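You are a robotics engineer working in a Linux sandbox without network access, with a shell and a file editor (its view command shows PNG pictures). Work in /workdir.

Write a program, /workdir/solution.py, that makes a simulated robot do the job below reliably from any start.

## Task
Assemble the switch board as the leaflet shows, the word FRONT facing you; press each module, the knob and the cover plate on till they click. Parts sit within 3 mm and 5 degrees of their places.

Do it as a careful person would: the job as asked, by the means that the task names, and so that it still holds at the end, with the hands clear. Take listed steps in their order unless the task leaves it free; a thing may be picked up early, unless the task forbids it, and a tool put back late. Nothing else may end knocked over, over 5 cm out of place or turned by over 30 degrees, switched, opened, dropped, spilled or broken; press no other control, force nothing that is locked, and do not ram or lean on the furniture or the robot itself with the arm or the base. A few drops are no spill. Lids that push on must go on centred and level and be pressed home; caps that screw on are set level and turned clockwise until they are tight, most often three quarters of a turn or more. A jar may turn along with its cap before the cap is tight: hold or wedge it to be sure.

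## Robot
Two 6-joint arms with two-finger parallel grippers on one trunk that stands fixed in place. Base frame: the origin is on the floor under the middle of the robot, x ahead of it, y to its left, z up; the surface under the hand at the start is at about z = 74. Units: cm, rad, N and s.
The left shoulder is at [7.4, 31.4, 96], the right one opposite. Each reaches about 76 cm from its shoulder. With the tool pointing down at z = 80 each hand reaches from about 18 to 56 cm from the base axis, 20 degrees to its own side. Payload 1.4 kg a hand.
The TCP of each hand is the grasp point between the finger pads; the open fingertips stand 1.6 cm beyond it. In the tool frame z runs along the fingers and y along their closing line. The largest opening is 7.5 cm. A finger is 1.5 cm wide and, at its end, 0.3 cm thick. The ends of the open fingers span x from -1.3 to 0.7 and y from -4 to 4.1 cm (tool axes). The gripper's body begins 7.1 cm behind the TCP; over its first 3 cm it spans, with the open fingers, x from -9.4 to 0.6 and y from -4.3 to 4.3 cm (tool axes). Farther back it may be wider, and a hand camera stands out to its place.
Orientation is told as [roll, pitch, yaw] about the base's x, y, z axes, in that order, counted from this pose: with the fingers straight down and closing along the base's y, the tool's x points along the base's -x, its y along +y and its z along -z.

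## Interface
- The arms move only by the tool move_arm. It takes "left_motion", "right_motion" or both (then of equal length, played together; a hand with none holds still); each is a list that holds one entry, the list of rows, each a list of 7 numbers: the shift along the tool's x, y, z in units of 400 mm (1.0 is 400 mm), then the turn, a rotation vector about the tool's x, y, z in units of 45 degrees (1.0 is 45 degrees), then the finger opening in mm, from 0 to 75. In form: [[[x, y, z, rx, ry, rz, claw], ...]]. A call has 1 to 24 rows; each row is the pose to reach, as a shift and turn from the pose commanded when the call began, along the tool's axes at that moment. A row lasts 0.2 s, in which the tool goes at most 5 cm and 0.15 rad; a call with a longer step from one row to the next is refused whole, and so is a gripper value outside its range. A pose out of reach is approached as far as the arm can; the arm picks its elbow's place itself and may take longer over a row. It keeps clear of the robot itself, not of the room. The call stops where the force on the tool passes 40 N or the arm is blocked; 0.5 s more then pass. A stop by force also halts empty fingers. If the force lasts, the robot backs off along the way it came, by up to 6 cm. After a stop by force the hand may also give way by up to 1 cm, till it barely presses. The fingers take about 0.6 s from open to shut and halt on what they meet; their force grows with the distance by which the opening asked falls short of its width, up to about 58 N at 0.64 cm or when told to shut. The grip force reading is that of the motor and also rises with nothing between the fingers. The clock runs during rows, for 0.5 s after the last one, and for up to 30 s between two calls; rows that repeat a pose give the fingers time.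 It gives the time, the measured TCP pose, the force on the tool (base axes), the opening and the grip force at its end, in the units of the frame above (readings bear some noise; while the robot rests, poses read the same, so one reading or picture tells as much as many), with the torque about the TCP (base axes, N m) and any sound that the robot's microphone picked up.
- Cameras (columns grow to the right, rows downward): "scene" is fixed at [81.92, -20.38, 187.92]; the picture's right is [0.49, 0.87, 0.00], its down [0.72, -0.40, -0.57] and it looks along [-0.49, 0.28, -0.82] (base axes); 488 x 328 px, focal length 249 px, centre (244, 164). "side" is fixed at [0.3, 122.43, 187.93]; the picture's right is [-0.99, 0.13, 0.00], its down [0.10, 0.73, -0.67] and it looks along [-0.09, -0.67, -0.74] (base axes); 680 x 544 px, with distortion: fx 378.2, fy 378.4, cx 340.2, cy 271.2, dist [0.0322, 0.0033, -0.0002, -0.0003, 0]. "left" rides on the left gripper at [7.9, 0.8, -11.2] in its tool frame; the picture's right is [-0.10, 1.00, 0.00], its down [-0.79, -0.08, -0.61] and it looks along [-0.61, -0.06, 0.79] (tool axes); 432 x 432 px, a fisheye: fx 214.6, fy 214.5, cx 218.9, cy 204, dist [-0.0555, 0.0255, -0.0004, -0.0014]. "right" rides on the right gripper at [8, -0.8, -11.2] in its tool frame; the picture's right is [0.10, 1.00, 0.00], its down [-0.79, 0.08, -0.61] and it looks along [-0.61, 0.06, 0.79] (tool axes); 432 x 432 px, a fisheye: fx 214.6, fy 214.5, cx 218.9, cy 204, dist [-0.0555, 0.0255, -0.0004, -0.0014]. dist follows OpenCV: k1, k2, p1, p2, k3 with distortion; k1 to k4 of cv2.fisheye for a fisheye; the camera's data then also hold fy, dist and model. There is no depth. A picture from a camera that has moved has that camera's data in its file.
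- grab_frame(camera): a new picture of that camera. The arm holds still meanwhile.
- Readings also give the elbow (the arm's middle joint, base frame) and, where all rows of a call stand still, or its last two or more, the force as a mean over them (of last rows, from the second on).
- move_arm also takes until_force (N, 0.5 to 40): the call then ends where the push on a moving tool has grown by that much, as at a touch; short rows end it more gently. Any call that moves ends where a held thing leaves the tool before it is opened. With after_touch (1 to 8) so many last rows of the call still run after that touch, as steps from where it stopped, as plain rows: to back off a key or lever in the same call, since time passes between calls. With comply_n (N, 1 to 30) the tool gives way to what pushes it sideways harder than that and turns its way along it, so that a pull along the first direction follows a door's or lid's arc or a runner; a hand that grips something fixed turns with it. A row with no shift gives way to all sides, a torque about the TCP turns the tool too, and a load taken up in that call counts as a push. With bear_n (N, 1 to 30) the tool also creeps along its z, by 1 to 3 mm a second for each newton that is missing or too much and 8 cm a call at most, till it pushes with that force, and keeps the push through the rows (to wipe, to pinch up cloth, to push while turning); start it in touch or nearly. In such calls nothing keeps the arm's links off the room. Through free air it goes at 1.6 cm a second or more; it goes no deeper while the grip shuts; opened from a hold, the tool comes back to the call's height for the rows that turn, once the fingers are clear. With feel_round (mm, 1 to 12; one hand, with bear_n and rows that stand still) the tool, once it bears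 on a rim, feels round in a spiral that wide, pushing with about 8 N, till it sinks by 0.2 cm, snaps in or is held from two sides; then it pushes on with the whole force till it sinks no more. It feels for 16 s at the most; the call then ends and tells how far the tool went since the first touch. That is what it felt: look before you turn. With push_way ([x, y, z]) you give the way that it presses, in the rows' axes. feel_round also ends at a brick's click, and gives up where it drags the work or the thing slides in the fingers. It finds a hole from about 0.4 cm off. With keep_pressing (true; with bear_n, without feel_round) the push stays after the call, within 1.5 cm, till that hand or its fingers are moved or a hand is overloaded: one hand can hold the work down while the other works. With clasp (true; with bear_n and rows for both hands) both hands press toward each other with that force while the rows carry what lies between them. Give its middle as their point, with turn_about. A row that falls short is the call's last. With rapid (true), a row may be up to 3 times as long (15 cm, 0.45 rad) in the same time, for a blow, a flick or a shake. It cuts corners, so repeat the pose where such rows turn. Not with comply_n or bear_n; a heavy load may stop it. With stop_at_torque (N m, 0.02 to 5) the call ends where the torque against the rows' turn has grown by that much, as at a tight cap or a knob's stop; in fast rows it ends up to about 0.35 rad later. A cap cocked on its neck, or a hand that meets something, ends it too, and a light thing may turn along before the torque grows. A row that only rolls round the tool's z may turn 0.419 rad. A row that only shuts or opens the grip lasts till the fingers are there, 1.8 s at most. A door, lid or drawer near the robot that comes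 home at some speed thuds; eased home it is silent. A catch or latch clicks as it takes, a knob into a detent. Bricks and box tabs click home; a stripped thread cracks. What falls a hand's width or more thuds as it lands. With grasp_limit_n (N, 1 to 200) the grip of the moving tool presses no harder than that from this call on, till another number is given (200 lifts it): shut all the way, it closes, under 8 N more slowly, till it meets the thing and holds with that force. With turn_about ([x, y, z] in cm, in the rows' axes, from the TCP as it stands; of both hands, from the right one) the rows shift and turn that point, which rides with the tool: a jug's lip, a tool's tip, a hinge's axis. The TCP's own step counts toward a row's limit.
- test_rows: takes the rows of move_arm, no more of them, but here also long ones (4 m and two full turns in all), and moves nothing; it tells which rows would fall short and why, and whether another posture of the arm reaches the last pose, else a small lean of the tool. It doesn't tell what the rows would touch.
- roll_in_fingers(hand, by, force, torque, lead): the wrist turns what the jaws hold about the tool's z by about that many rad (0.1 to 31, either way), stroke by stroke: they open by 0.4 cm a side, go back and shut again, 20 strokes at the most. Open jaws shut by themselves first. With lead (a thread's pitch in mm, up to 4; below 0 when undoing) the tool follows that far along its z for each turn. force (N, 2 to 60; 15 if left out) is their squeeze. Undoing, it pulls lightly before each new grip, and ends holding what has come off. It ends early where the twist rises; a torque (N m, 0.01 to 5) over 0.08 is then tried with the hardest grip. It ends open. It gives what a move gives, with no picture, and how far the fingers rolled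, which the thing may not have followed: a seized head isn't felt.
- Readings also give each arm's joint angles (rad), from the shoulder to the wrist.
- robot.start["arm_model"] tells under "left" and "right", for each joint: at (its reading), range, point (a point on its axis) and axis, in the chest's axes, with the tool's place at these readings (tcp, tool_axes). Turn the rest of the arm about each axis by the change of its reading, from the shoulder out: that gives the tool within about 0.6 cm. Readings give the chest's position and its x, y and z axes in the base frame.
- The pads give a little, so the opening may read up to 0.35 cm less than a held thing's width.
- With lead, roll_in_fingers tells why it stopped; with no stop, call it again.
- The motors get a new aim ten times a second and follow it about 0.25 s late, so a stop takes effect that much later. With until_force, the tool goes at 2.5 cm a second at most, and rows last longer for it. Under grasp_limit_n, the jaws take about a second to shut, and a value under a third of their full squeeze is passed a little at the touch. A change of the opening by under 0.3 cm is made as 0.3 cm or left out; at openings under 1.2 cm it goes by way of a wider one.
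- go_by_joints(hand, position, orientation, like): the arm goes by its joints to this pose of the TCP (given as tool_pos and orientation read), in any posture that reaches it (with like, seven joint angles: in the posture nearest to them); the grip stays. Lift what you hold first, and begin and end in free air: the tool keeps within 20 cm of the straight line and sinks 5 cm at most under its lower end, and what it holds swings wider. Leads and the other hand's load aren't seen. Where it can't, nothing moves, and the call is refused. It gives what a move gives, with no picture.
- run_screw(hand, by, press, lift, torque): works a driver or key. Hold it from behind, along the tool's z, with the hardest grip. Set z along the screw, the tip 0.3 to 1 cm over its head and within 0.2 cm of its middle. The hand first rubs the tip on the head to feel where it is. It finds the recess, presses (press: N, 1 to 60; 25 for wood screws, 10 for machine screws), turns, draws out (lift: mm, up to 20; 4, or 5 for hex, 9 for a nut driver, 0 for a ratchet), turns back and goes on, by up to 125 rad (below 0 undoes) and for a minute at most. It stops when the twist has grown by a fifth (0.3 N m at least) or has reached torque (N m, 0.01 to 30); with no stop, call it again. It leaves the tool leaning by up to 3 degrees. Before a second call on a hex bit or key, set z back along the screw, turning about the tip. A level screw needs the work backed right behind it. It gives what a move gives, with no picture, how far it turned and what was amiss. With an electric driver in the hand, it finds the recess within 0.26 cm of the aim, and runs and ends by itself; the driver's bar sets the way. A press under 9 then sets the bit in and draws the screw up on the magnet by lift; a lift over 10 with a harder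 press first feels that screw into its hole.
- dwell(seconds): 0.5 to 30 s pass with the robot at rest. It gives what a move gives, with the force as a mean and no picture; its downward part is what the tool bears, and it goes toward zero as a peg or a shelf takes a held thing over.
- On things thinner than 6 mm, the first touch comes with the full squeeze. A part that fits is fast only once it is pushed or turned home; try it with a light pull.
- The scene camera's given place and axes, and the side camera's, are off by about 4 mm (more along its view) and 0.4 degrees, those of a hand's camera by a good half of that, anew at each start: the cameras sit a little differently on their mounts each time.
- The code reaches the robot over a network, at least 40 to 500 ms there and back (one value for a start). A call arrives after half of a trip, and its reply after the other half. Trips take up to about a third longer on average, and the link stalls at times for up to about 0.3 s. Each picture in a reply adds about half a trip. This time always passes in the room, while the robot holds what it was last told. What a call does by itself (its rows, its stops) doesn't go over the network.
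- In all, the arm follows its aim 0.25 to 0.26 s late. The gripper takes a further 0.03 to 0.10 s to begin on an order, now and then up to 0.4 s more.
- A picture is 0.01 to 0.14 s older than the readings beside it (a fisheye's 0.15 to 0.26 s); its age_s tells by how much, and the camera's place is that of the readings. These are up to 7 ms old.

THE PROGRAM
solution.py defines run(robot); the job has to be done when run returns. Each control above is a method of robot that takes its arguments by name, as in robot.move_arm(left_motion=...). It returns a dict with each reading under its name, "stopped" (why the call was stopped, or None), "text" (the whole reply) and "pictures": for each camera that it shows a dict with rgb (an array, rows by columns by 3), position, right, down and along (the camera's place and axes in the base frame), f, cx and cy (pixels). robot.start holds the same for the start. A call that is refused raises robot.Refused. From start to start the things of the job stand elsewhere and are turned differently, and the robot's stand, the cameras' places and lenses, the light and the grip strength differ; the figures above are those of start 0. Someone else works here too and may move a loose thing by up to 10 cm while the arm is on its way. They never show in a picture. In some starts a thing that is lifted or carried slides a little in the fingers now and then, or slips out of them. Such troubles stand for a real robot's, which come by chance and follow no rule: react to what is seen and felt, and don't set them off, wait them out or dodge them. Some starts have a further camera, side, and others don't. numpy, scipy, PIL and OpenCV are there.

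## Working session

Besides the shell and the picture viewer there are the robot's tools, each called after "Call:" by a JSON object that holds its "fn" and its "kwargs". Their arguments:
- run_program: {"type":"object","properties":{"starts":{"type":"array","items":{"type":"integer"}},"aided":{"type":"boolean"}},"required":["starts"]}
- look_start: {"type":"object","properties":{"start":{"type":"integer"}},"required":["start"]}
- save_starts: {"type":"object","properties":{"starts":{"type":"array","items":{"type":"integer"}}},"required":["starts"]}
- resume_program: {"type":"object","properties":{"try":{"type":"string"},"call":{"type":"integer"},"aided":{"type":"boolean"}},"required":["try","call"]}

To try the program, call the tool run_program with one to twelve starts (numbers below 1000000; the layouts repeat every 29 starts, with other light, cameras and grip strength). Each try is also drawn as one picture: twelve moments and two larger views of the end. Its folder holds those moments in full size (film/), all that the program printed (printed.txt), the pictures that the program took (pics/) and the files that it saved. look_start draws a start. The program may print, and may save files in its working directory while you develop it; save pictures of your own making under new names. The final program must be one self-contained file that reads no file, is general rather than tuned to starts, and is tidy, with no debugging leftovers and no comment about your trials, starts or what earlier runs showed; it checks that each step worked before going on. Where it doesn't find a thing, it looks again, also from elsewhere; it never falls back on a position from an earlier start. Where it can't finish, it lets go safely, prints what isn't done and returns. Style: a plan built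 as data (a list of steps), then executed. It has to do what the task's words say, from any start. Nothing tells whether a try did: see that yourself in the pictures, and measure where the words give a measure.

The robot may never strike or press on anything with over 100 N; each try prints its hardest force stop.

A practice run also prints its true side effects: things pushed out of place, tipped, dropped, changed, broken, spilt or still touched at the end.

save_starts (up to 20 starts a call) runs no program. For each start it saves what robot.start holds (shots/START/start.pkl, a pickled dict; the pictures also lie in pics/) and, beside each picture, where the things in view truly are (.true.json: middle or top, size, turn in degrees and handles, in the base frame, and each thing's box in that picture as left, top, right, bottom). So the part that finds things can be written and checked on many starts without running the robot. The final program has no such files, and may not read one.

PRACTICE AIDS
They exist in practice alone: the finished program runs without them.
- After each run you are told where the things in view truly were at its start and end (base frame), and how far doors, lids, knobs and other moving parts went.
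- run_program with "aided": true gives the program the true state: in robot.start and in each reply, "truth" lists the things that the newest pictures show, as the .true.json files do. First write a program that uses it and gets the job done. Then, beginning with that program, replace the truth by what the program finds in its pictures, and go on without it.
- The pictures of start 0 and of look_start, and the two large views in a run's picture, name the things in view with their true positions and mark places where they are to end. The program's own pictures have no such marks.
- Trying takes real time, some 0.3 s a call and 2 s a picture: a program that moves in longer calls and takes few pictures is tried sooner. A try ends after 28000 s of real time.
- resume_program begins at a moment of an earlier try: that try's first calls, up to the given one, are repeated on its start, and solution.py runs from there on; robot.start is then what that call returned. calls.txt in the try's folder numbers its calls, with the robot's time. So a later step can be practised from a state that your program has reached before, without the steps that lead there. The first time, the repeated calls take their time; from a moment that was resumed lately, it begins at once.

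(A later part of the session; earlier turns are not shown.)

View /workdir/v/a.png

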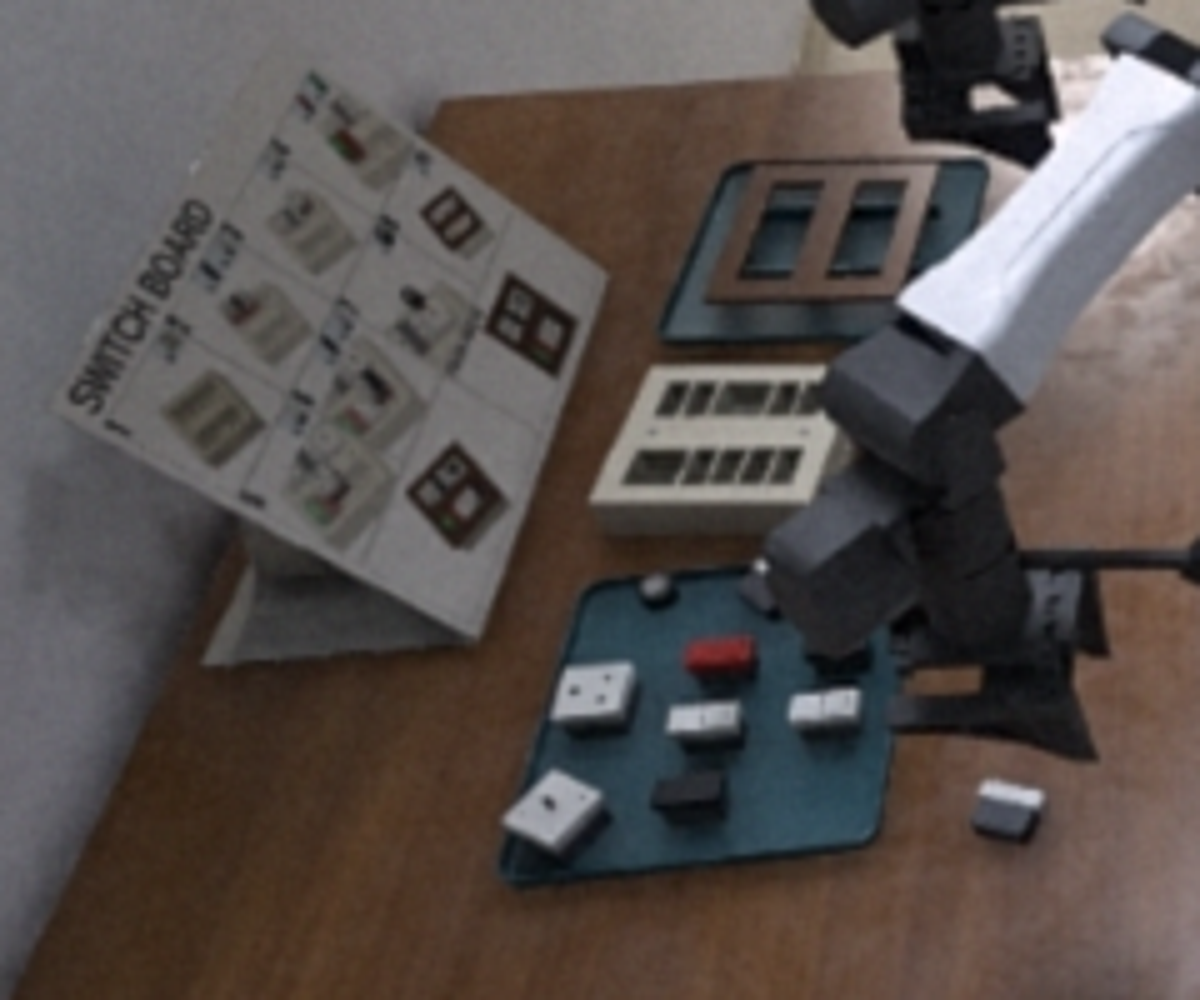

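View /workdir/v/b.png

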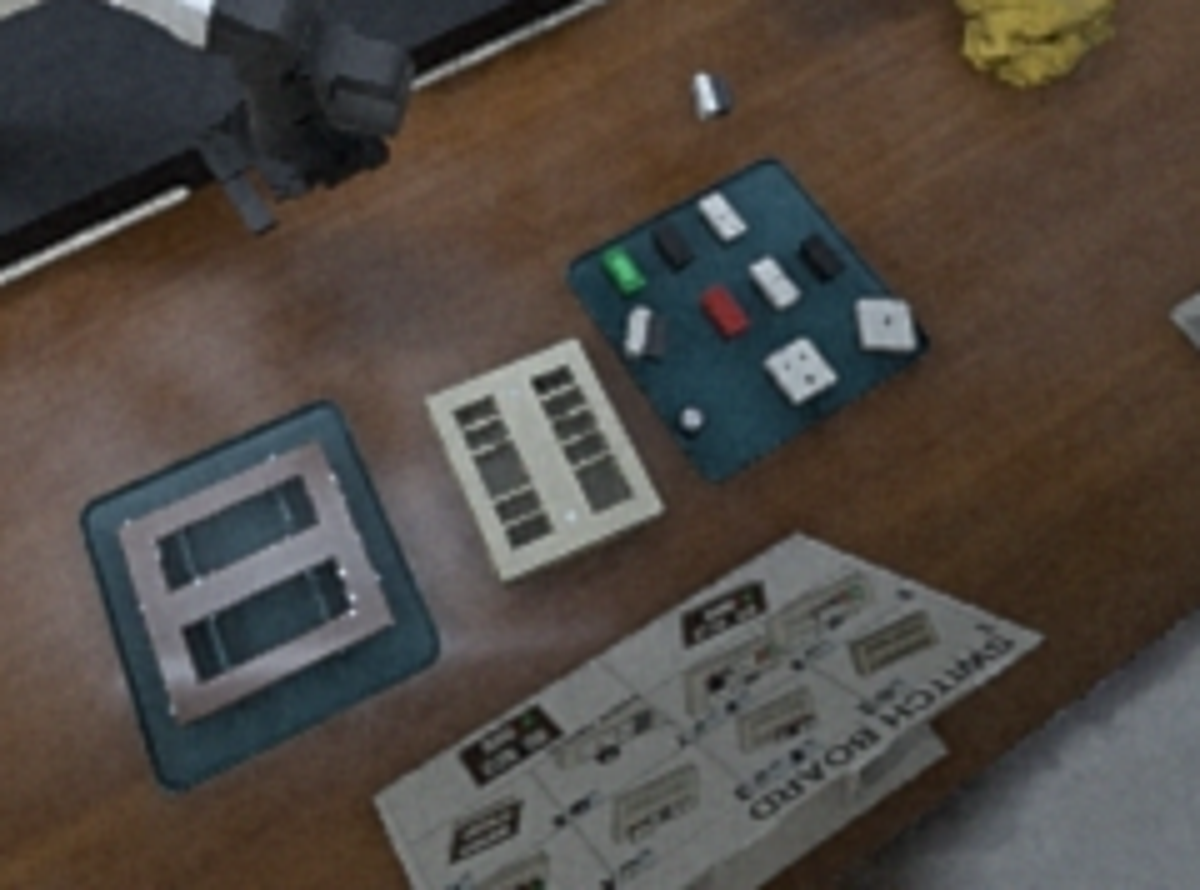

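View /workdir/v/c.png

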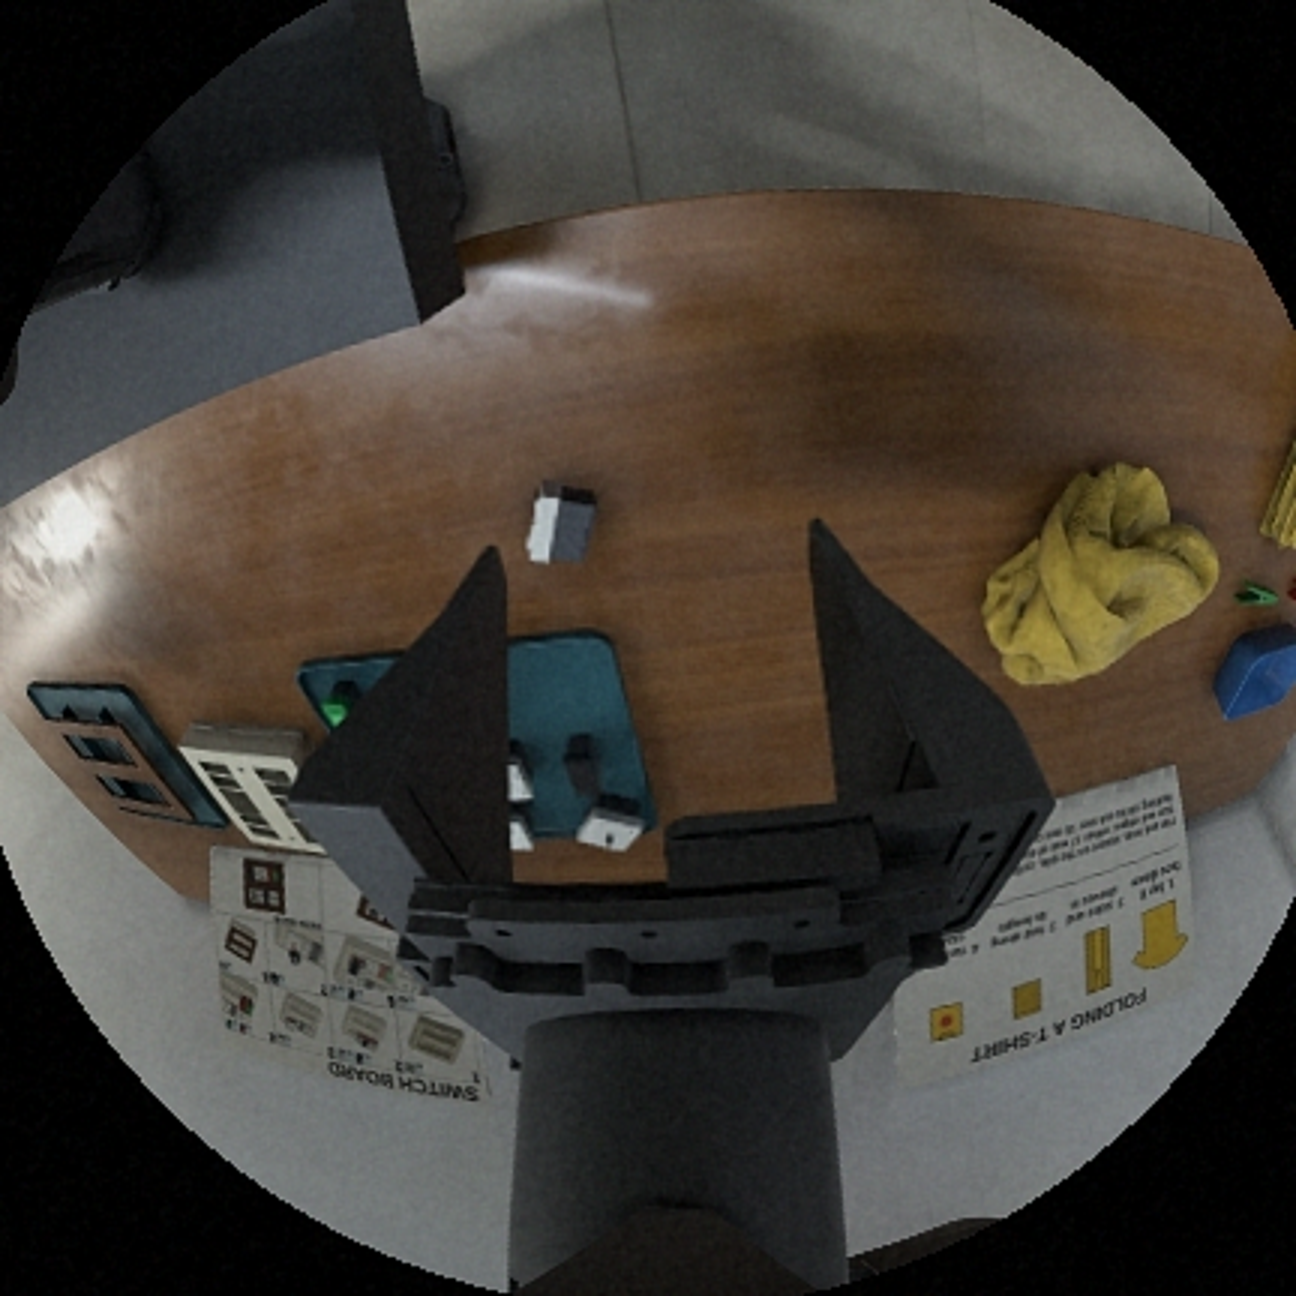

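View /workdir/v/d.png

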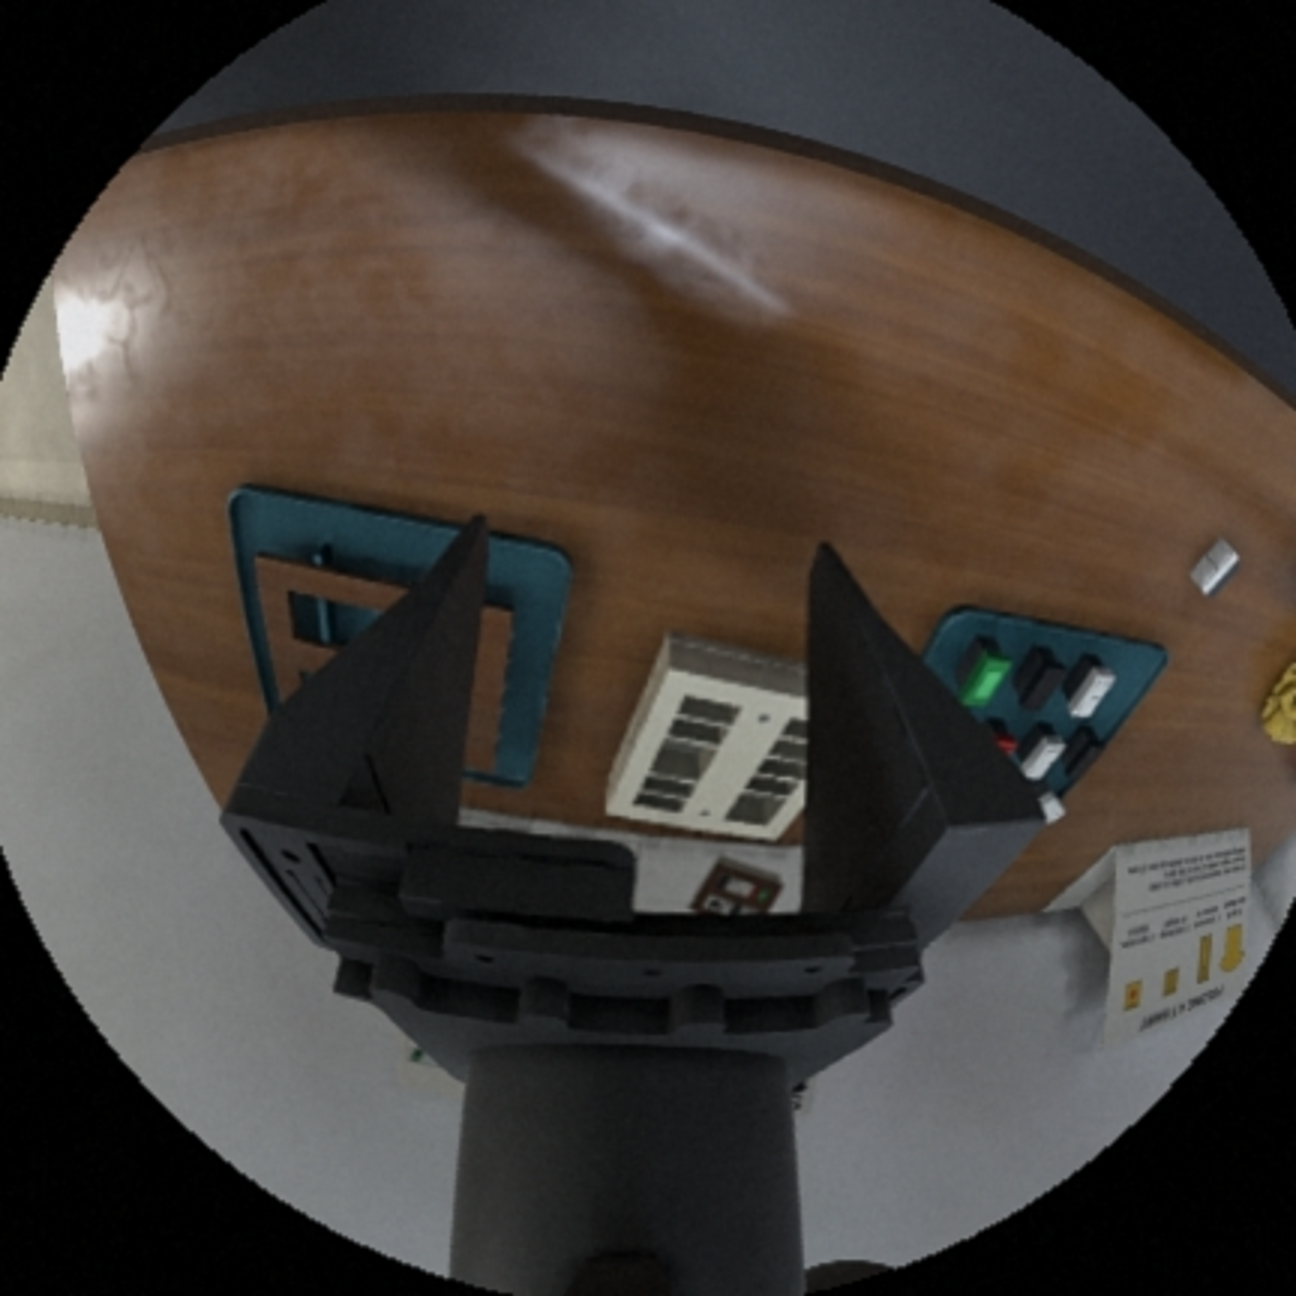

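```bash
cd /workdir; python3 - <<'E'
from PIL import Image
import json,pickle
W=Image.new('RGB',(488*4,328*4))
for i in range(16):
    W.paste(Image.open(f'shots/{i}/pics/000_scene.png'),((i%4)*488,(i//4)*328))
W.save('v/a.png')
for i in range(29):
    s=pickle.load(open(f'shots/{i}/start.pkl','rb'))
    print(i,s['left_tool_pos'],s['right_tool_pos'],s['chest position'],s['scene']['position'],s['scene']['along'],s['scene']['f'],s['scene']['rgb'].shape,s['scene'].get('dist'),'side' in s and (s['side']['position'],s['side']['f']), s['left']['f'],s['left']['rgb'].shape,s['left']['dist'])
E
```

```text
Traceback (most recent call last):
  File "<stdin>", line 9, in <module>
KeyError: 'scene'
```

View /workdir/v/a.png

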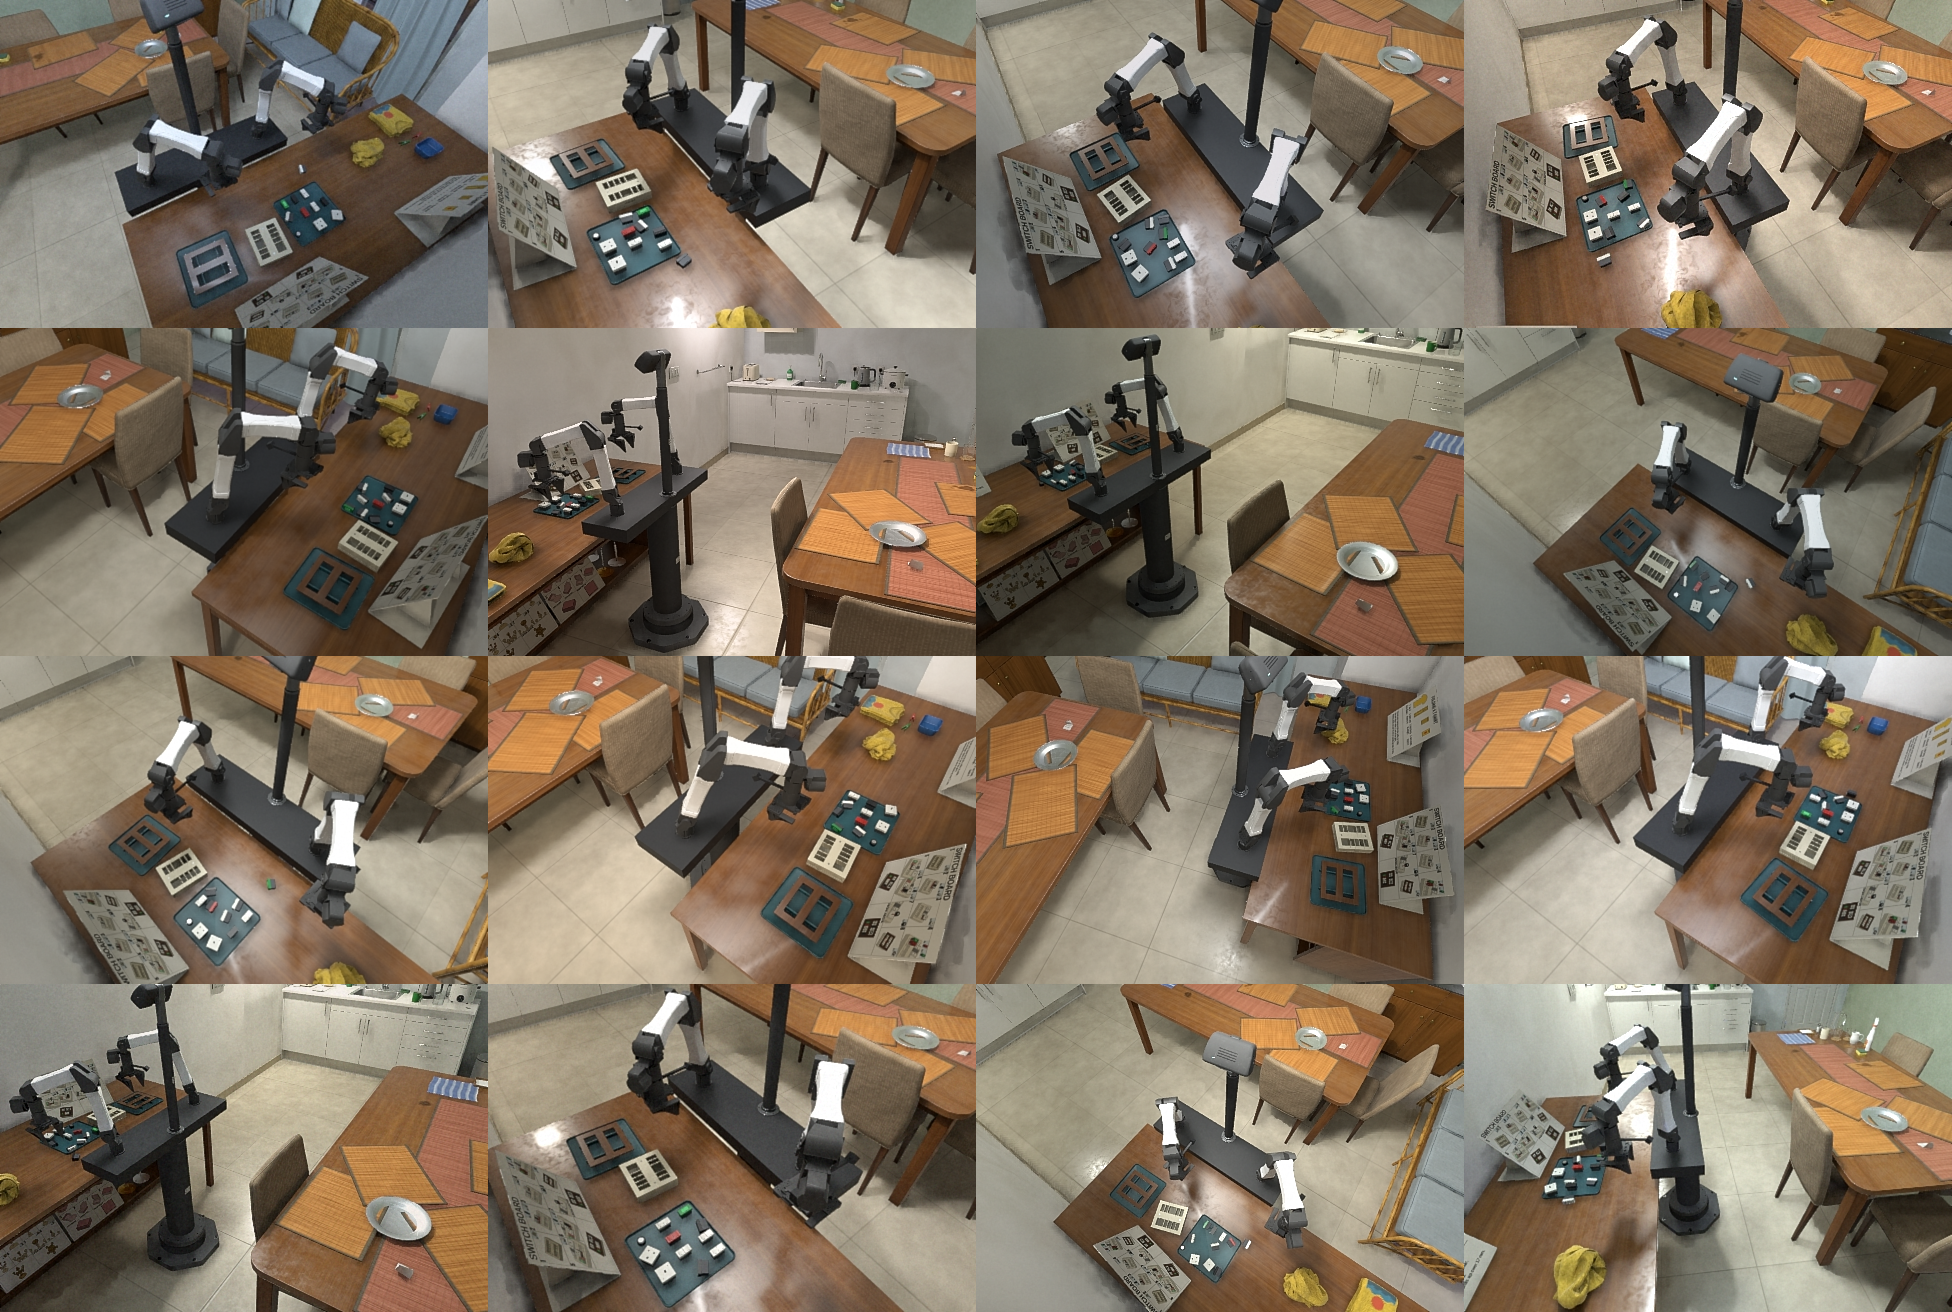

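Call:
{"fn": "look_start", "kwargs": {"start": 2}}

```text
clock: 0.0
left_tool_pos: [26.51, 46.21, 99.56]
left_orientation: [0.014, -0.002, 0.004]
left_ft_force: [0.3, -0.3, 0.9]
left_ft_torque: [0.02, 0.05, -0.01]
left_finger_gap: 7.5
left_finger_force: 0.0
left_joint angles: [-0.571, 0.089, 0.0, 1.67, 1.374, 1.581, -0.567]
left_elbow: [9.69, 32.31, 122.3]
right_tool_pos: [34.71, -18.92, 96.87]
right_orientation: [-0.002, -0.002, 0.0]
right_ft_force: [-0.7, 0.5, 0.0]
right_ft_torque: [0.01, 0.05, 0.02]
right_finger_gap: 7.5
right_finger_force: 0.1
right_joint angles: [0.325, 0.293, 0.0, 1.532, 1.314, 1.573, 0.325]
right_elbow: [15.12, -26.9, 121.31]
chest position: [-0.0, 0.01, 96.01]
chest axes: [[1.0, 0.0, 0.0], [0.0, 1.0, 0.0], [0.0, 0.0, 1.0]]
pictures: runs/003_start2/pics/000_scene.png, runs/003_start2/pics/000_right.png, runs/003_start2/pics/000_left.png, runs/003_start2/pics/000_side.png
```

```bash
cd /workdir; python3 - <<'E'
import json,pickle
np=__import__('numpy'); np.set_printoptions(suppress=True,linewidth=200)
for i in range(29):
    s=pickle.load(open(f'shots/{i}/start.pkl','rb'));p=s['pictures']
    print(i,s['left_tool_pos'],s['right_tool_pos'],p['scene']['position'],p['scene']['f'],p['scene']['rgb'].shape,p['scene'].get('dist'),'side' in p and (p['side']['position'],p['side']['f']), p['left']['f'],p['right']['f'],p['left']['cx'],p['left']['cy'],p['left']['rgb'].shape,p['left']['dist'])
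print(s.keys())
E
```

```text
0 [21.49, 50.99, 96.82] [26.93, -4.22, 96.96] [ 81.92 -20.38 187.92] 249.4 (328, 488, 3) None (array([  0.3 , 122.43, 187.93]), 378.2) 214.6 214.6 218.9 204.0 (432, 432, 3) [-0.0555  0.0255 -0.0004 -0.0014]
1 [24.15, 48.51, 101.1] [26.29, -7.1, 96.98] [ 74.98 120.76 188.35] 422.7 (328, 488, 3) None (array([ 11.54, 122.34, 173.62]), 372.9) 214.6 214.6 218.9 204.0 (432, 432, 3) [-0.0555  0.0255 -0.0004 -0.0014]
2 [26.51, 46.21, 99.56] [34.71, -18.92, 96.87] [ 56.52  69.55 193.76] 320.5 (328, 488, 3) None (array([-114.8 ,  110.45,  217.3 ]), 530.0) 214.6 214.6 218.9 204.0 (432, 432, 3) [-0.0555  0.0255 -0.0004 -0.0014]
3 [28.34, 43.15, 96.89] [29.78, -15.11, 96.99] [ 47.87  89.32 179.18] 308.1 (328, 488, 3) None (array([ -90.58, -180.23,  214.48]), 579.3) 214.6 214.6 218.9 204.0 (432, 432, 3) [-0.0555  0.0255 -0.0004 -0.0014]
4 [24.34, 48.49, 96.79] [25.42, -9.75, 100.99] [  71.88 -104.27  197.38] 391.5 (328, 488, 3) None (array([ 18.29, 113.35, 184.01]), 378.4) 214.6 214.6 218.9 204.0 (432, 432, 3) [-0.0555  0.0255 -0.0004 -0.0014]
5 [28.36, 43.36, 96.89] [28.91, -16.71, 102.54] [-113.96  187.97  176.06] 443.3 (328, 488, 3) None (array([ -37.5 , -244.  ,  225.58]), 673.4) 214.6 214.6 218.9 204.0 (432, 432, 3) [-0.0555  0.0255 -0.0004 -0.0014]
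6 [27.39, 45.13, 96.8] [34.59, -19.16, 96.97] [-156.81  150.72  204.68] 450.6 (328, 488, 3) None (array([ 20.97,  25.27, 233.25]), 405.3) 214.6 214.6 218.9 204.0 (432, 432, 3) [-0.0555  0.0255 -0.0004 -0.0014]
7 [26.9, 45.85, 101.49] [29.12, -16.19, 99.83] [ 64.77  28.25 203.09] 240.6 (328, 488, 3) None (array([-57.97,  98.13, 203.1 ]), 400.0) 214.6 214.6 218.9 204.0 (432, 432, 3) [-0.0555  0.0255 -0.0004 -0.0014]
8 [26.41, 46.43, 96.77] [34.76, -18.85, 96.96] [ 70.76  49.15 191.56] 284.4 (328, 488, 3) None (array([-121.85,  -99.69,  217.09]), 575.8) 214.6 214.6 218.9 204.0 (432, 432, 3) [-0.0555  0.0255 -0.0004 -0.0014]
9 [23.69, 48.82, 102.42] [32.17, -8.93, 96.86] [ 62.85 -75.38 184.57] 317.7 (328, 488, 3) None (array([-149.57, -125.99,  229.71]), 686.8) 214.6 214.6 218.9 204.0 (432, 432, 3) [-0.0555  0.0255 -0.0004 -0.0014]
10 [25.57, 46.94, 96.87] [25.37, -9.92, 101.97] [ 12.74 -89.4  206.24] 285.8 (328, 488, 3) None (array([-160.82, -140.56,  212.48]), 674.5) 214.6 214.6 218.9 204.0 (432, 432, 3) [-0.0555  0.0255 -0.0004 -0.0014]
11 [24.3, 48.86, 96.84] [31.28, -11.52, 96.92] [ 54.49 -86.72 181.42] 300.3 (328, 488, 3) None (array([-140.49,  122.76,  190.1 ]), 526.4) 214.6 214.6 218.9 204.0 (432, 432, 3) [-0.0555  0.0255 -0.0004 -0.0014]
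12 [23.81, 49.01, 96.8] [26.4, -7.07, 100.11] [-126.28  129.32  189.56] 386.9 (328, 488, 3) None (array([ 69.21,  82.55, 171.13]), 439.4) 214.6 214.6 218.9 204.0 (432, 432, 3) [-0.0555  0.0255 -0.0004 -0.0014]
13 [25.19, 47.54, 101.69] [31.01, -12.17, 96.98] [ 72.29  73.07 172.7 ] 338.5 (328, 488, 3) None (array([ -1.34, 145.15, 122.65]), 370.6) 214.6 214.6 218.9 204.0 (432, 432, 3) [-0.0555  0.0255 -0.0004 -0.0014]
14 [23.26, 48.93, 103.07] [26.67, -6.16, 96.87] [ 51.96  33.67 213.28] 233.1 (328, 488, 3) None (array([  7.91,  84.56, 213.28]), 389.4) 214.6 214.6 218.9 204.0 (432, 432, 3) [-0.0555  0.0255 -0.0004 -0.0014]
15 [21.7, 51.36, 96.96] [27.2, -3.14, 96.95] [  1.13 132.38 170.32] 275.2 (328, 488, 3) None (array([ 50.2 , -51.61, 200.84]), 410.6) 214.6 214.6 218.9 204.0 (432, 432, 3) [-0.0555  0.0255 -0.0004 -0.0014]
16 [25.43, 47.4, 100.7] [25.68, -9.39, 101.76] [ 68.15  80.98 174.83] 315.7 (328, 488, 3) None (array([ -1.45,  39.78, 233.72]), 356.3) 214.6 214.6 218.9 204.0 (432, 432, 3) [-0.0555  0.0255 -0.0004 -0.0014]
17 [21.65, 50.43, 100.85] [26.66, -6.01, 96.97] [  7.85 134.32 166.31] 273.8 (328, 488, 3) None (array([ 52.44, -15.55, 213.86]), 404.8) 214.6 214.6 218.9 204.0 (432, 432, 3) [-0.0555  0.0255 -0.0004 -0.0014]
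18 [25.14, 47.12, 101.02] [32.07, -8.84, 96.95] [ -6.18  57.77 230.36] 279.4 (328, 488, 3) None (array([-124.41,  134.27,  183.22]), 507.6) 214.6 214.6 218.9 204.0 (432, 432, 3) [-0.0555  0.0255 -0.0004 -0.0014]
19 [25.26, 47.48, 96.76] [30.11, -14.2, 100.37] [ 49.75 -49.08 214.23] 289.5 (328, 488, 3) None (array([-100.59, -104.29,  169.27]), 382.8) 214.6 214.6 218.9 204.0 (432, 432, 3) [-0.0555  0.0255 -0.0004 -0.0014]
20 [25.31, 47.15, 96.89] [29.93, -14.72, 96.97] [ 59.82  65.02 195.37] 313.0 (328, 488, 3) None (array([-78.69, -67.63, 215.58]), 420.2) 214.6 214.6 218.9 204.0 (432, 432, 3) [-0.0555  0.0255 -0.0004 -0.0014]
21 [23.98, 49.07, 96.76] [26.54, -5.9, 96.85] [-35.27 189.96 124.29] 349.9 (328, 488, 3) None (array([ 71.45, -76.13, 165.48]), 435.2) 214.6 214.6 218.9 204.0 (432, 432, 3) [-0.0555  0.0255 -0.0004 -0.0014]
22 [27.29, 44.54, 96.87] [34.69, -18.85, 96.94] [ 59.96  56.75 192.72] 295.7 (328, 488, 3) None (array([  -5.74, -156.8 ,  184.48]), 444.5) 214.6 214.6 218.9 204.0 (432, 432, 3) [-0.0555  0.0255 -0.0004 -0.0014]
23 [24.42, 48.28, 96.83] [25.86, -8.8, 99.85] [ 24.87  79.8  208.68] 287.9 (328, 488, 3) None (array([-87.07,  97.04, 195.29]), 413.5) 214.6 214.6 218.9 204.0 (432, 432, 3) [-0.0555  0.0255 -0.0004 -0.0014]
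24 [26.37, 46.26, 96.67] [30.86, -12.55, 96.86] [ 72.07  71.4  176.65] 335.2 (328, 488, 3) None (array([-105.92, -109.25,  221.13]), 515.2) 214.6 214.6 218.9 204.0 (432, 432, 3) [-0.0555  0.0255 -0.0004 -0.0014]
25 [25.34, 47.34, 96.87] [26.54, -7.37, 101.84] [ 53.93  63.58 196.06] 305.2 (328, 488, 3) None (array([-127.12, -153.82,  221.13]), 635.8) 214.6 214.6 218.9 204.0 (432, 432, 3) [-0.0555  0.0255 -0.0004 -0.0014]
26 [32.98, 28.17, 102.59] [26.76, -5.54, 96.95] [ 80.29  94.44 208.27] 382.0 (328, 488, 3) None (array([ -2.66, 143.79, 137.86]), 357.5) 214.6 214.6 218.9 204.0 (432, 432, 3) [-0.0555  0.0255 -0.0004 -0.0014]
27 [28.16, 43.17, 96.83] [29.94, -14.6, 102.17] [ 56.23  39.89 205.84] 271.7 (328, 488, 3) None (array([ -91.56, -181.18,  214.84]), 575.5) 214.6 214.6 218.9 204.0 (432, 432, 3) [-0.0555  0.0255 -0.0004 -0.0014]
28 [24.68, 47.97, 96.83] [31.03, -12.12, 96.97] [ 48.78 100.54 183.09] 306.6 (328, 488, 3) None (array([-150.96, -134.49,  227.21]), 667.6) 214.6 214.6 218.9 204.0 (432, 432, 3) [-0.0555  0.0255 -0.0004 -0.0014]
dict_keys(['stopped', 'text', 'clock', 'left_tool_pos', 'left_orientation', 'left_ft_force', 'left_ft_torque', 'left_finger_gap', 'left_finger_force', 'left_joint angles', 'left_elbow', 'right_tool_pos', 'right_orientation', 'right_ft_force', 'right_ft_torque', 'right_finger_gap', 'right_finger_force', 'right_joint angles', 'right_elbow', 'chest position', 'chest axes', 'pictures', 'arm_model'])
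```

View /workdir/runs/003_start2/pics/000_scene.png

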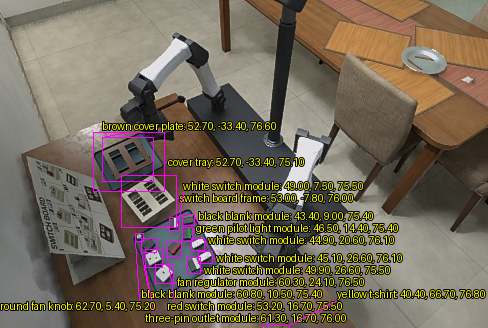

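```bash
mkdir -p /workdir/dev; cd /workdir; cat > dev/kin0.py <<'E'
import numpy as np, cv2, math, pickle, time
from scipy.spatial.transform import Rotation as Rot
np.set_printoptions(suppress=True, precision=3, linewidth=200)
R0=np.diag([-1.,1.,-1.])
def rv(v): return cv2.Rodrigues(np.asarray(v,float))[0]
def vr(R): return Rot.from_matrix(R).as_rotvec()
def Rz(d): return rv([0,0,math.radians(d)])
def Ry(d): return rv([0,math.radians(d),0])
def Rx(d): return rv([math.radians(d),0,0])
def T(R,p):
    M=np.eye(4);M[:3,:3]=R;M[:3,3]=p;return M
def inv(M): return T(M[:3,:3].T,-M[:3,:3].T@M[:3,3])
def read(r,h):
    return T(Rot.from_euler('xyz',r[h+'_orientation']).as_matrix()@R0, r[h+'_tool_pos'])
class Kin:
    def __init__(s,start,h):
        m=start['arm_model'][h]; k=[0,1,3,4,5,6]; c=np.array(start['chest position'])
        s.q0=np.array(m['at'])[k]; s.rng=np.array(m['range'])[k]
        s.p=np.array(m['point'])[k]+c; s.a=np.array(m['axis'])[k]; s.a/=np.linalg.norm(s.a,axis=1)[:,None]
        U,_,V=np.linalg.svd(np.array(m['tool_axes']).T)
        s.M=T(U@V,np.array(m['tcp'])+c)
    def fk(s,q,jac=False):
        M=np.eye(4);P=[];A=[]
        for i in range(6):
            P.append(M[:3,:3]@s.p[i]+M[:3,3]);A.append(M[:3,:3]@s.a[i])
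            R=rv(s.a[i]*(q[i]-s.q0[i])); M=M@T(R,s.p[i]-R@s.p[i])
        M=M@s.M
        if not jac: return M
        P=np.array(P);A=np.array(A)
        return M,np.vstack([np.cross(A,M[:3,3]-P).T,A.T]),P
    def ik(s,G,q=None):
        q=(s.q0 if q is None else q).copy(); W=np.array([1,1,1,20,20,20.])
        for it in range(60):
            M,J,_=s.fk(q,True)
            e=np.r_[G[:3,3]-M[:3,3],vr(G[:3,:3]@M[:3,:3].T)]*W
            if np.linalg.norm(e)<0.01: return q,True
            J=J*W[:,None]
            d=np.linalg.solve(J.T@J+0.5*np.eye(6),J.T@e)
            d*=min(1,0.4/np.abs(d).max())
            q=np.clip(q+d,s.rng[:,0]+.02,s.rng[:,1]-.02)
        return q,False
class Arm:
    def __init__(s,robot,h):
        s.r=robot;s.h=h;s.last=robot.start;s.cmd=read(robot.start,h);s.gap=robot.start[h+'_finger_gap']*10
        s.gap=min(75,s.gap)
    def go(s,G,gap=None,step=3.5,ang=0.12,hold=0,**kw):
        if gap is not None: s.gap=gap
        D=inv(s.cmd)@G; w=vr(D[:3,:3]); n=max(1,math.ceil(np.linalg.norm(D[:3,3])/step),math.ceil(np.linalg.norm(w)/ang))
        A=s.cmd.copy()
        P=[A@T(rv(w*min(i,n)/n),D[:3,3]*min(i,n)/n) for i in range(1,n+1+hold)]
        for k in range(0,len(P),24):
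            rows=[]
            for M in P[k:k+24]:
                E=inv(s.cmd)@M; rows.append([*map(float,E[:3,3]/40),*map(float,vr(E[:3,:3])/(math.pi/4)),float(s.gap)])
            s.last=s.r.move_arm(**{s.h+'_motion':[rows]},**kw); s.cmd=M
            if s.last['stopped']:
                print('STOP',s.last['stopped']); s.cmd=read(s.last,s.h); break
        return s.last
def ori(az,tilt,spin=0):
    return Rz(az)@Ry(-tilt)@Rz(spin)@R0
E
cat > /tmp/t.py <<'E'
exec(open('/workdir/dev/kin0.py').read())
s=pickle.load(open('/workdir/shots/0/start.pkl','rb'))
K=Kin(s,'left')
for i in (1,5,26):
    t=pickle.load(open(f'/workdir/shots/{i}/start.pkl','rb'))
    q=np.array(t['left_joint angles'])[[0,1,3,4,5,6]]
    print(K.fk(q)[:3,3],t['left_tool_pos'])
print(K.fk(np.zeros(6),True))
for tilt in (-45,-30,-15,0,10,20,30,40,50,60,75,90):
  for spin in (0,90):
    ok=[r for r in range(10,80) if K.ik(T(ori(0,tilt,spin),[6+r,30,78]))[1]]
    print(tilt,spin,ok[:1],ok[-1:])
def ray(p,u,v):
    d=p['right']*(u-p['cx'])/p['f']+p['down']*(v-p['cy'])/p['f']+p['along'];return d/np.linalg.norm(d)
P=s['pictures']
def tri(a,b):
    A=np.zeros((3,3));B=np.zeros(3)
    for p,(u,v) in ((P['side'],a),(P['scene'],b)):
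        d=ray(p,u,v);M=np.eye(3)-np.outer(d,d);A+=M;B+=M@p['position']
    return np.linalg.solve(A,B)
print(tri((20+478/5,170+640/5),(160+798/5,150+533/5)),tri((20+607/5,170+275/5),(160+375/5,150+797/5)),tri((20+55/5,170+408/5),(160+1043/5,150+637/5)))
E
python3 /tmp/t.py
```

```text
[ 24.153  48.511 101.102] [24.15, 48.51, 101.1]
[28.384 43.351 96.916] [28.36, 43.36, 96.89]
[ 32.986  28.161 102.625] [32.98, 28.17, 102.59]
(array([[  1.   ,  -0.   ,  -0.   ,   6.393],
       [ -0.   ,  -0.   ,  -1.   ,  13.348],
       [  0.   ,   1.   ,  -0.   , 154.305],
       [  0.   ,   0.   ,   0.   ,   1.   ]]), array([[-16.642,  58.295,  31.9  ,   7.401,  -0.001,  -0.001],
       [ -0.403,  -0.003,  -0.002,  -0.   ,   0.006,   0.   ],
       [ -0.   ,   1.597,   1.599,  -4.404,  16.636,  -4.396],
       [  0.   ,   0.   ,   0.   ,   0.   ,  -1.   ,   0.   ],
       [  0.   ,   1.   ,   1.   ,   1.   ,   0.   ,   1.   ],
       [ -1.   ,   0.   ,  -0.   ,   0.   ,  -0.   ,   0.   ]]), array([[  5.99 ,  29.99 ,  91.92 ],
       [  7.991,  29.984,  96.01 ],
       [  7.993,  29.987, 122.405],
       [  1.991,  29.989, 146.904],
       [ -1.956,  29.984, 154.298],
       [  1.998,  26.447, 154.306]]))
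-45 0 [10] [27]
-45 90 [10] [28]
-30 0 [10] [34]
-30 90 [10] [37]
-15 0 [10] [42]
-15 90 [10] [46]
0 0 [10] [48]
0 90 [10] [53]
10 0 [10] [53]
10 90 [13] [57]
20 0 [13] [57]
20 90 [17] [61]
30 0 [18] [61]
30 90 [22] [65]
40 0 [23] [65]
40 90 [26] [68]
50 0 [27] [69]
50 90 [29] [71]
60 0 [30] [72]
60 90 [10] [73]
75 0 [45] [75]
75 90 [10] [75]
90 0 [58] [75]
90 90 [10] [74]
[73.343 22.563 74.564] [ 72.787 -19.424  74.992] [ 88.372  22.282 101.121]
```

```bash
cd /workdir; cat > dev/e1.py <<'E'
def run(robot):
    import os; print(os.getcwd(), os.listdir('.'), os.path.exists('/workdir/dev/kin0.py'))
    print([a for a in dir(robot) if not a.startswith('_')])
    R=Arm(robot,'right');L=Arm(robot,'left')
    n=np.array([.87,0,-.5]);up=np.array([.5,0,.87])
    def look(A,y,s,az,d=17.5,tilt=65):
        p=np.array([73,y,74.5])+up*s
        Q=ori(az,tilt); c=p-Rz(az)@n*d
        G=T(Q,c-Q@np.array([8,0,-11.2]))
        t=time.time()
        r=A.go(G); print(time.time()-t,r['text'],list(r['pictures'])); print(G[:3,3])
        robot.grab_frame(camera=A.h)
    R.go(T(ori(0,50),[50,-12,102]))
    look(R,-12,24,8);look(R,-2,24,15);look(R,-2,14,15);look(R,-12,14,8);look(R,-11,8,8,tilt=45)
    R.go(T(ori(0,50),[50,-25,102]))
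    L.go(T(ori(0,50),[50,20,102]))
    look(L,16,24,-8);look(L,6,24,-15);look(L,6,14,-15);look(L,16,14,-8);look(L,13,8,-8,tilt=45)
E
cat dev/kin0.py dev/e1.py > solution.py
```

```text
(no output)
```

Call:
{"fn": "run_program", "kwargs": {"starts": [0], "aided": true}}

```text
start 0: the program ran to its end; ended at 31 s after 23 calls; force stops 0; side effects: none; picture: runs/004_start0/film.png
truly, at the start (base frame, cm): switch board frame middle [55.9, 6.1, 76.0], turned -7.0 degrees; white switch module middle [52.8, 34.8, 76.1], turned -90.0 degrees; white switch module middle [31.5, 44.0, 75.1], turned 68.0 degrees; black blank module middle [44.6, 28.8, 76.0], turned -90.0 degrees; white switch module middle [50.8, 21.5, 75.5], turned 45.0 degrees; fan regulator module middle [61.4, 41.2, 76.5], turned 147.0 degrees; green pilot light module middle [44.6, 22.8, 76.0], turned -90.0 degrees; red switch module middle [52.8, 28.8, 76.1], turned -90.0 degrees; three-pin outlet module middle [61.0, 31.3, 76.0], turned -90.0 degrees; white switch module middle [44.6, 34.8, 76.1], turned -90.0 degrees; black blank module middle [52.8, 40.8, 76.0], turned -90.0 degrees; round fan knob middle [59.5, 20.3, 75.2], turned 59.0 degrees; brown cover plate middle [52.3, -20.5, 76.6], turned -95.0 degrees; cover tray middle [52.3, -20.5, 75.1], turned -95.0 degrees; yellow t-shirt middle [40.4, 81.7, 76.8], its own corners (two of the hem, then the upper outer ends) [[38.1, 76.6, 74.1], [32.6, 86.8, 74.2], [32.2, 86.1, 74.2], [45.1, 79.3, 74.1]], the middle of its top edge [46.2, 86.5, 74.5], 19% lying open; module tray middle [52.8, 31.8, 74.7], turned -90.0 degrees
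truly, at the end (base frame, cm): switch board frame middle [55.9, 6.1, 76.0], turned -7.0 degrees; white switch module middle [52.8, 34.8, 76.1], turned -90.0 degrees; white switch module middle [31.5, 44.0, 75.1], turned 68.0 degrees; black blank module middle [44.6, 28.8, 76.0], turned -90.0 degrees; white switch module middle [50.8, 21.5, 75.5], turned 45.0 degrees; fan regulator module middle [61.4, 41.2, 76.5], turned 147.0 degrees; green pilot light module middle [44.6, 22.8, 76.0], turned -90.0 degrees; red switch module middle [52.8, 28.8, 76.1], turned -90.0 degrees; three-pin outlet module middle [61.0, 31.3, 76.0], turned -90.0 degrees; white switch module middle [44.6, 34.8, 76.1], turned -90.0 degrees; black blank module middle [52.8, 40.8, 76.0], turned -90.0 degrees; round fan knob middle [59.5, 20.3, 75.2], turned 59.0 degrees; brown cover plate middle [52.3, -20.5, 76.6], turned -95.0 degrees; module tray middle [52.8, 31.8, 74.7], turned -90.0 degrees; switch board leaflet middle [81.5, 1.5, 87.3], turned -91.0 degrees; cover tray middle [52.3, -20.5, 75.1], turned -95.0 degrees
.0], [0.0, 0.0, 1.0]] []
[ 83.364   6.438 106.647]
0.9714627265930176 clock: 25.9
left_tool_pos: [64.59, 16.22, 96.12]
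left_orientation: [-0.003, -1.026, -0.094]
left_ft_force: [6.4, -2.0, 1.2]
left_ft_torque: [0.05, 0.1, 0.01]
left_finger_gap: 7.5
left_finger_force: 0.1
left_joint angles: [0.264, 0.621, 0.0, 1.393, 0.106, 1.714, 0.089]
left_elbow: [22.81, 25.5, 117.51]
right_tool_pos: [31.42, -28.03, 103.98]
right_orientation: [-0.035, -0.754, -0.148]
right_ft_force: [1.3, 0.9, -0.1]
right_ft_torque: [-0.01, 0.01, 0.05]
right_finger_gap: 7.5
right_finger_force: 0.1
right_joint angles: [0.213, -0.538, 0.0, 2.107, 0.86, 1.85, 0.272]
right_elbow: [-5.19, -32.39, 118.69]
left joints allow a turn about the tool's z of: [2.094, -1.92]
chest position: [-0.01, -0.01, 96.01]
chest axes: [[1.0, 0.0, 0.0], [0.0, 1.0, 0.0], [0.0, 0.0, 1.0]] []
[78.364  6.438 97.947]
0.9312498569488525 clock: 28.0
left_tool_pos: [62.81, 25.48, 96.36]
left_orientation: [0.012, -1.024, 0.012]
left_ft_force: [5.6, 0.3, 0.3]
left_ft_torque: [0.05, 0.08, -0.05]
left_finger_gap: 7.5
left_finger_force: 0.0
left_joint angles: [0.108, 0.494, 0.0, 1.583, 0.045, 1.684, 0.063]
left_elbow: [20.38, 28.41, 119.3]
right_tool_pos: [31.42, -28.03, 103.98]
right_orientation: [-0.035, -0.754, -0.148]
right_ft_force: [1.5, -0.1, -0.6]
right_ft_torque: [0.0, -0.02, 0.03]
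right_finger_gap: 7.5
right_finger_force: 0.0
right_joint angles: [0.213, -0.538, 0.0, 2.107, 0.86, 1.85, 0.272]
right_elbow: [-5.19, -32.39, 118.69]
left joints allow a turn about the tool's z of: [2.094, -1.92]
chest position: [-0.01, -0.01, 96.01]
chest axes: [[1.0, 0.0, 0.0], [0.0, 1.0, 0.0], [0.0, 0.0, 1.0]] []
[78.323 16.236 97.947]
0.9982640743255615 clock: 30.3
left_tool_pos: [59.36, 22.33, 87.11]
left_orientation: [0.009, -0.691, 0.014]
left_ft_force: [-5.6, 1.9, 1.5]
left_ft_torque: [0.05, 0.0, -0.02]
left_finger_gap: 7.5
left_finger_force: 0.1
left_joint angles: [0.171, 0.667, 0.0, 1.478, 0.314, 1.696, 0.143]
left_elbow: [24.1, 26.91, 116.69]
right_tool_pos: [31.42, -28.04, 103.99]
right_orientation: [-0.035, -0.754, -0.148]
right_ft_force: [0.0, 0.4, -0.1]
right_ft_torque: [0.01, -0.01, 0.02]
right_finger_gap: 7.5
right_finger_force: 0.0
right_joint angles: [0.213, -0.538, 0.0, 2.107, 0.86, 1.85, 0.272]
right_elbow: [-5.19, -32.39, 118.69]
left joints allow a turn about the tool's z of: [2.269, -1.92]
chest position: [-0.01, -0.01, 96.01]
chest axes: [[1.0, 0.0, 0.0], [0.0, 1.0, 0.0], [0.0, 0.0, 1.0]] []
[75.367 13.229 87.947]
```

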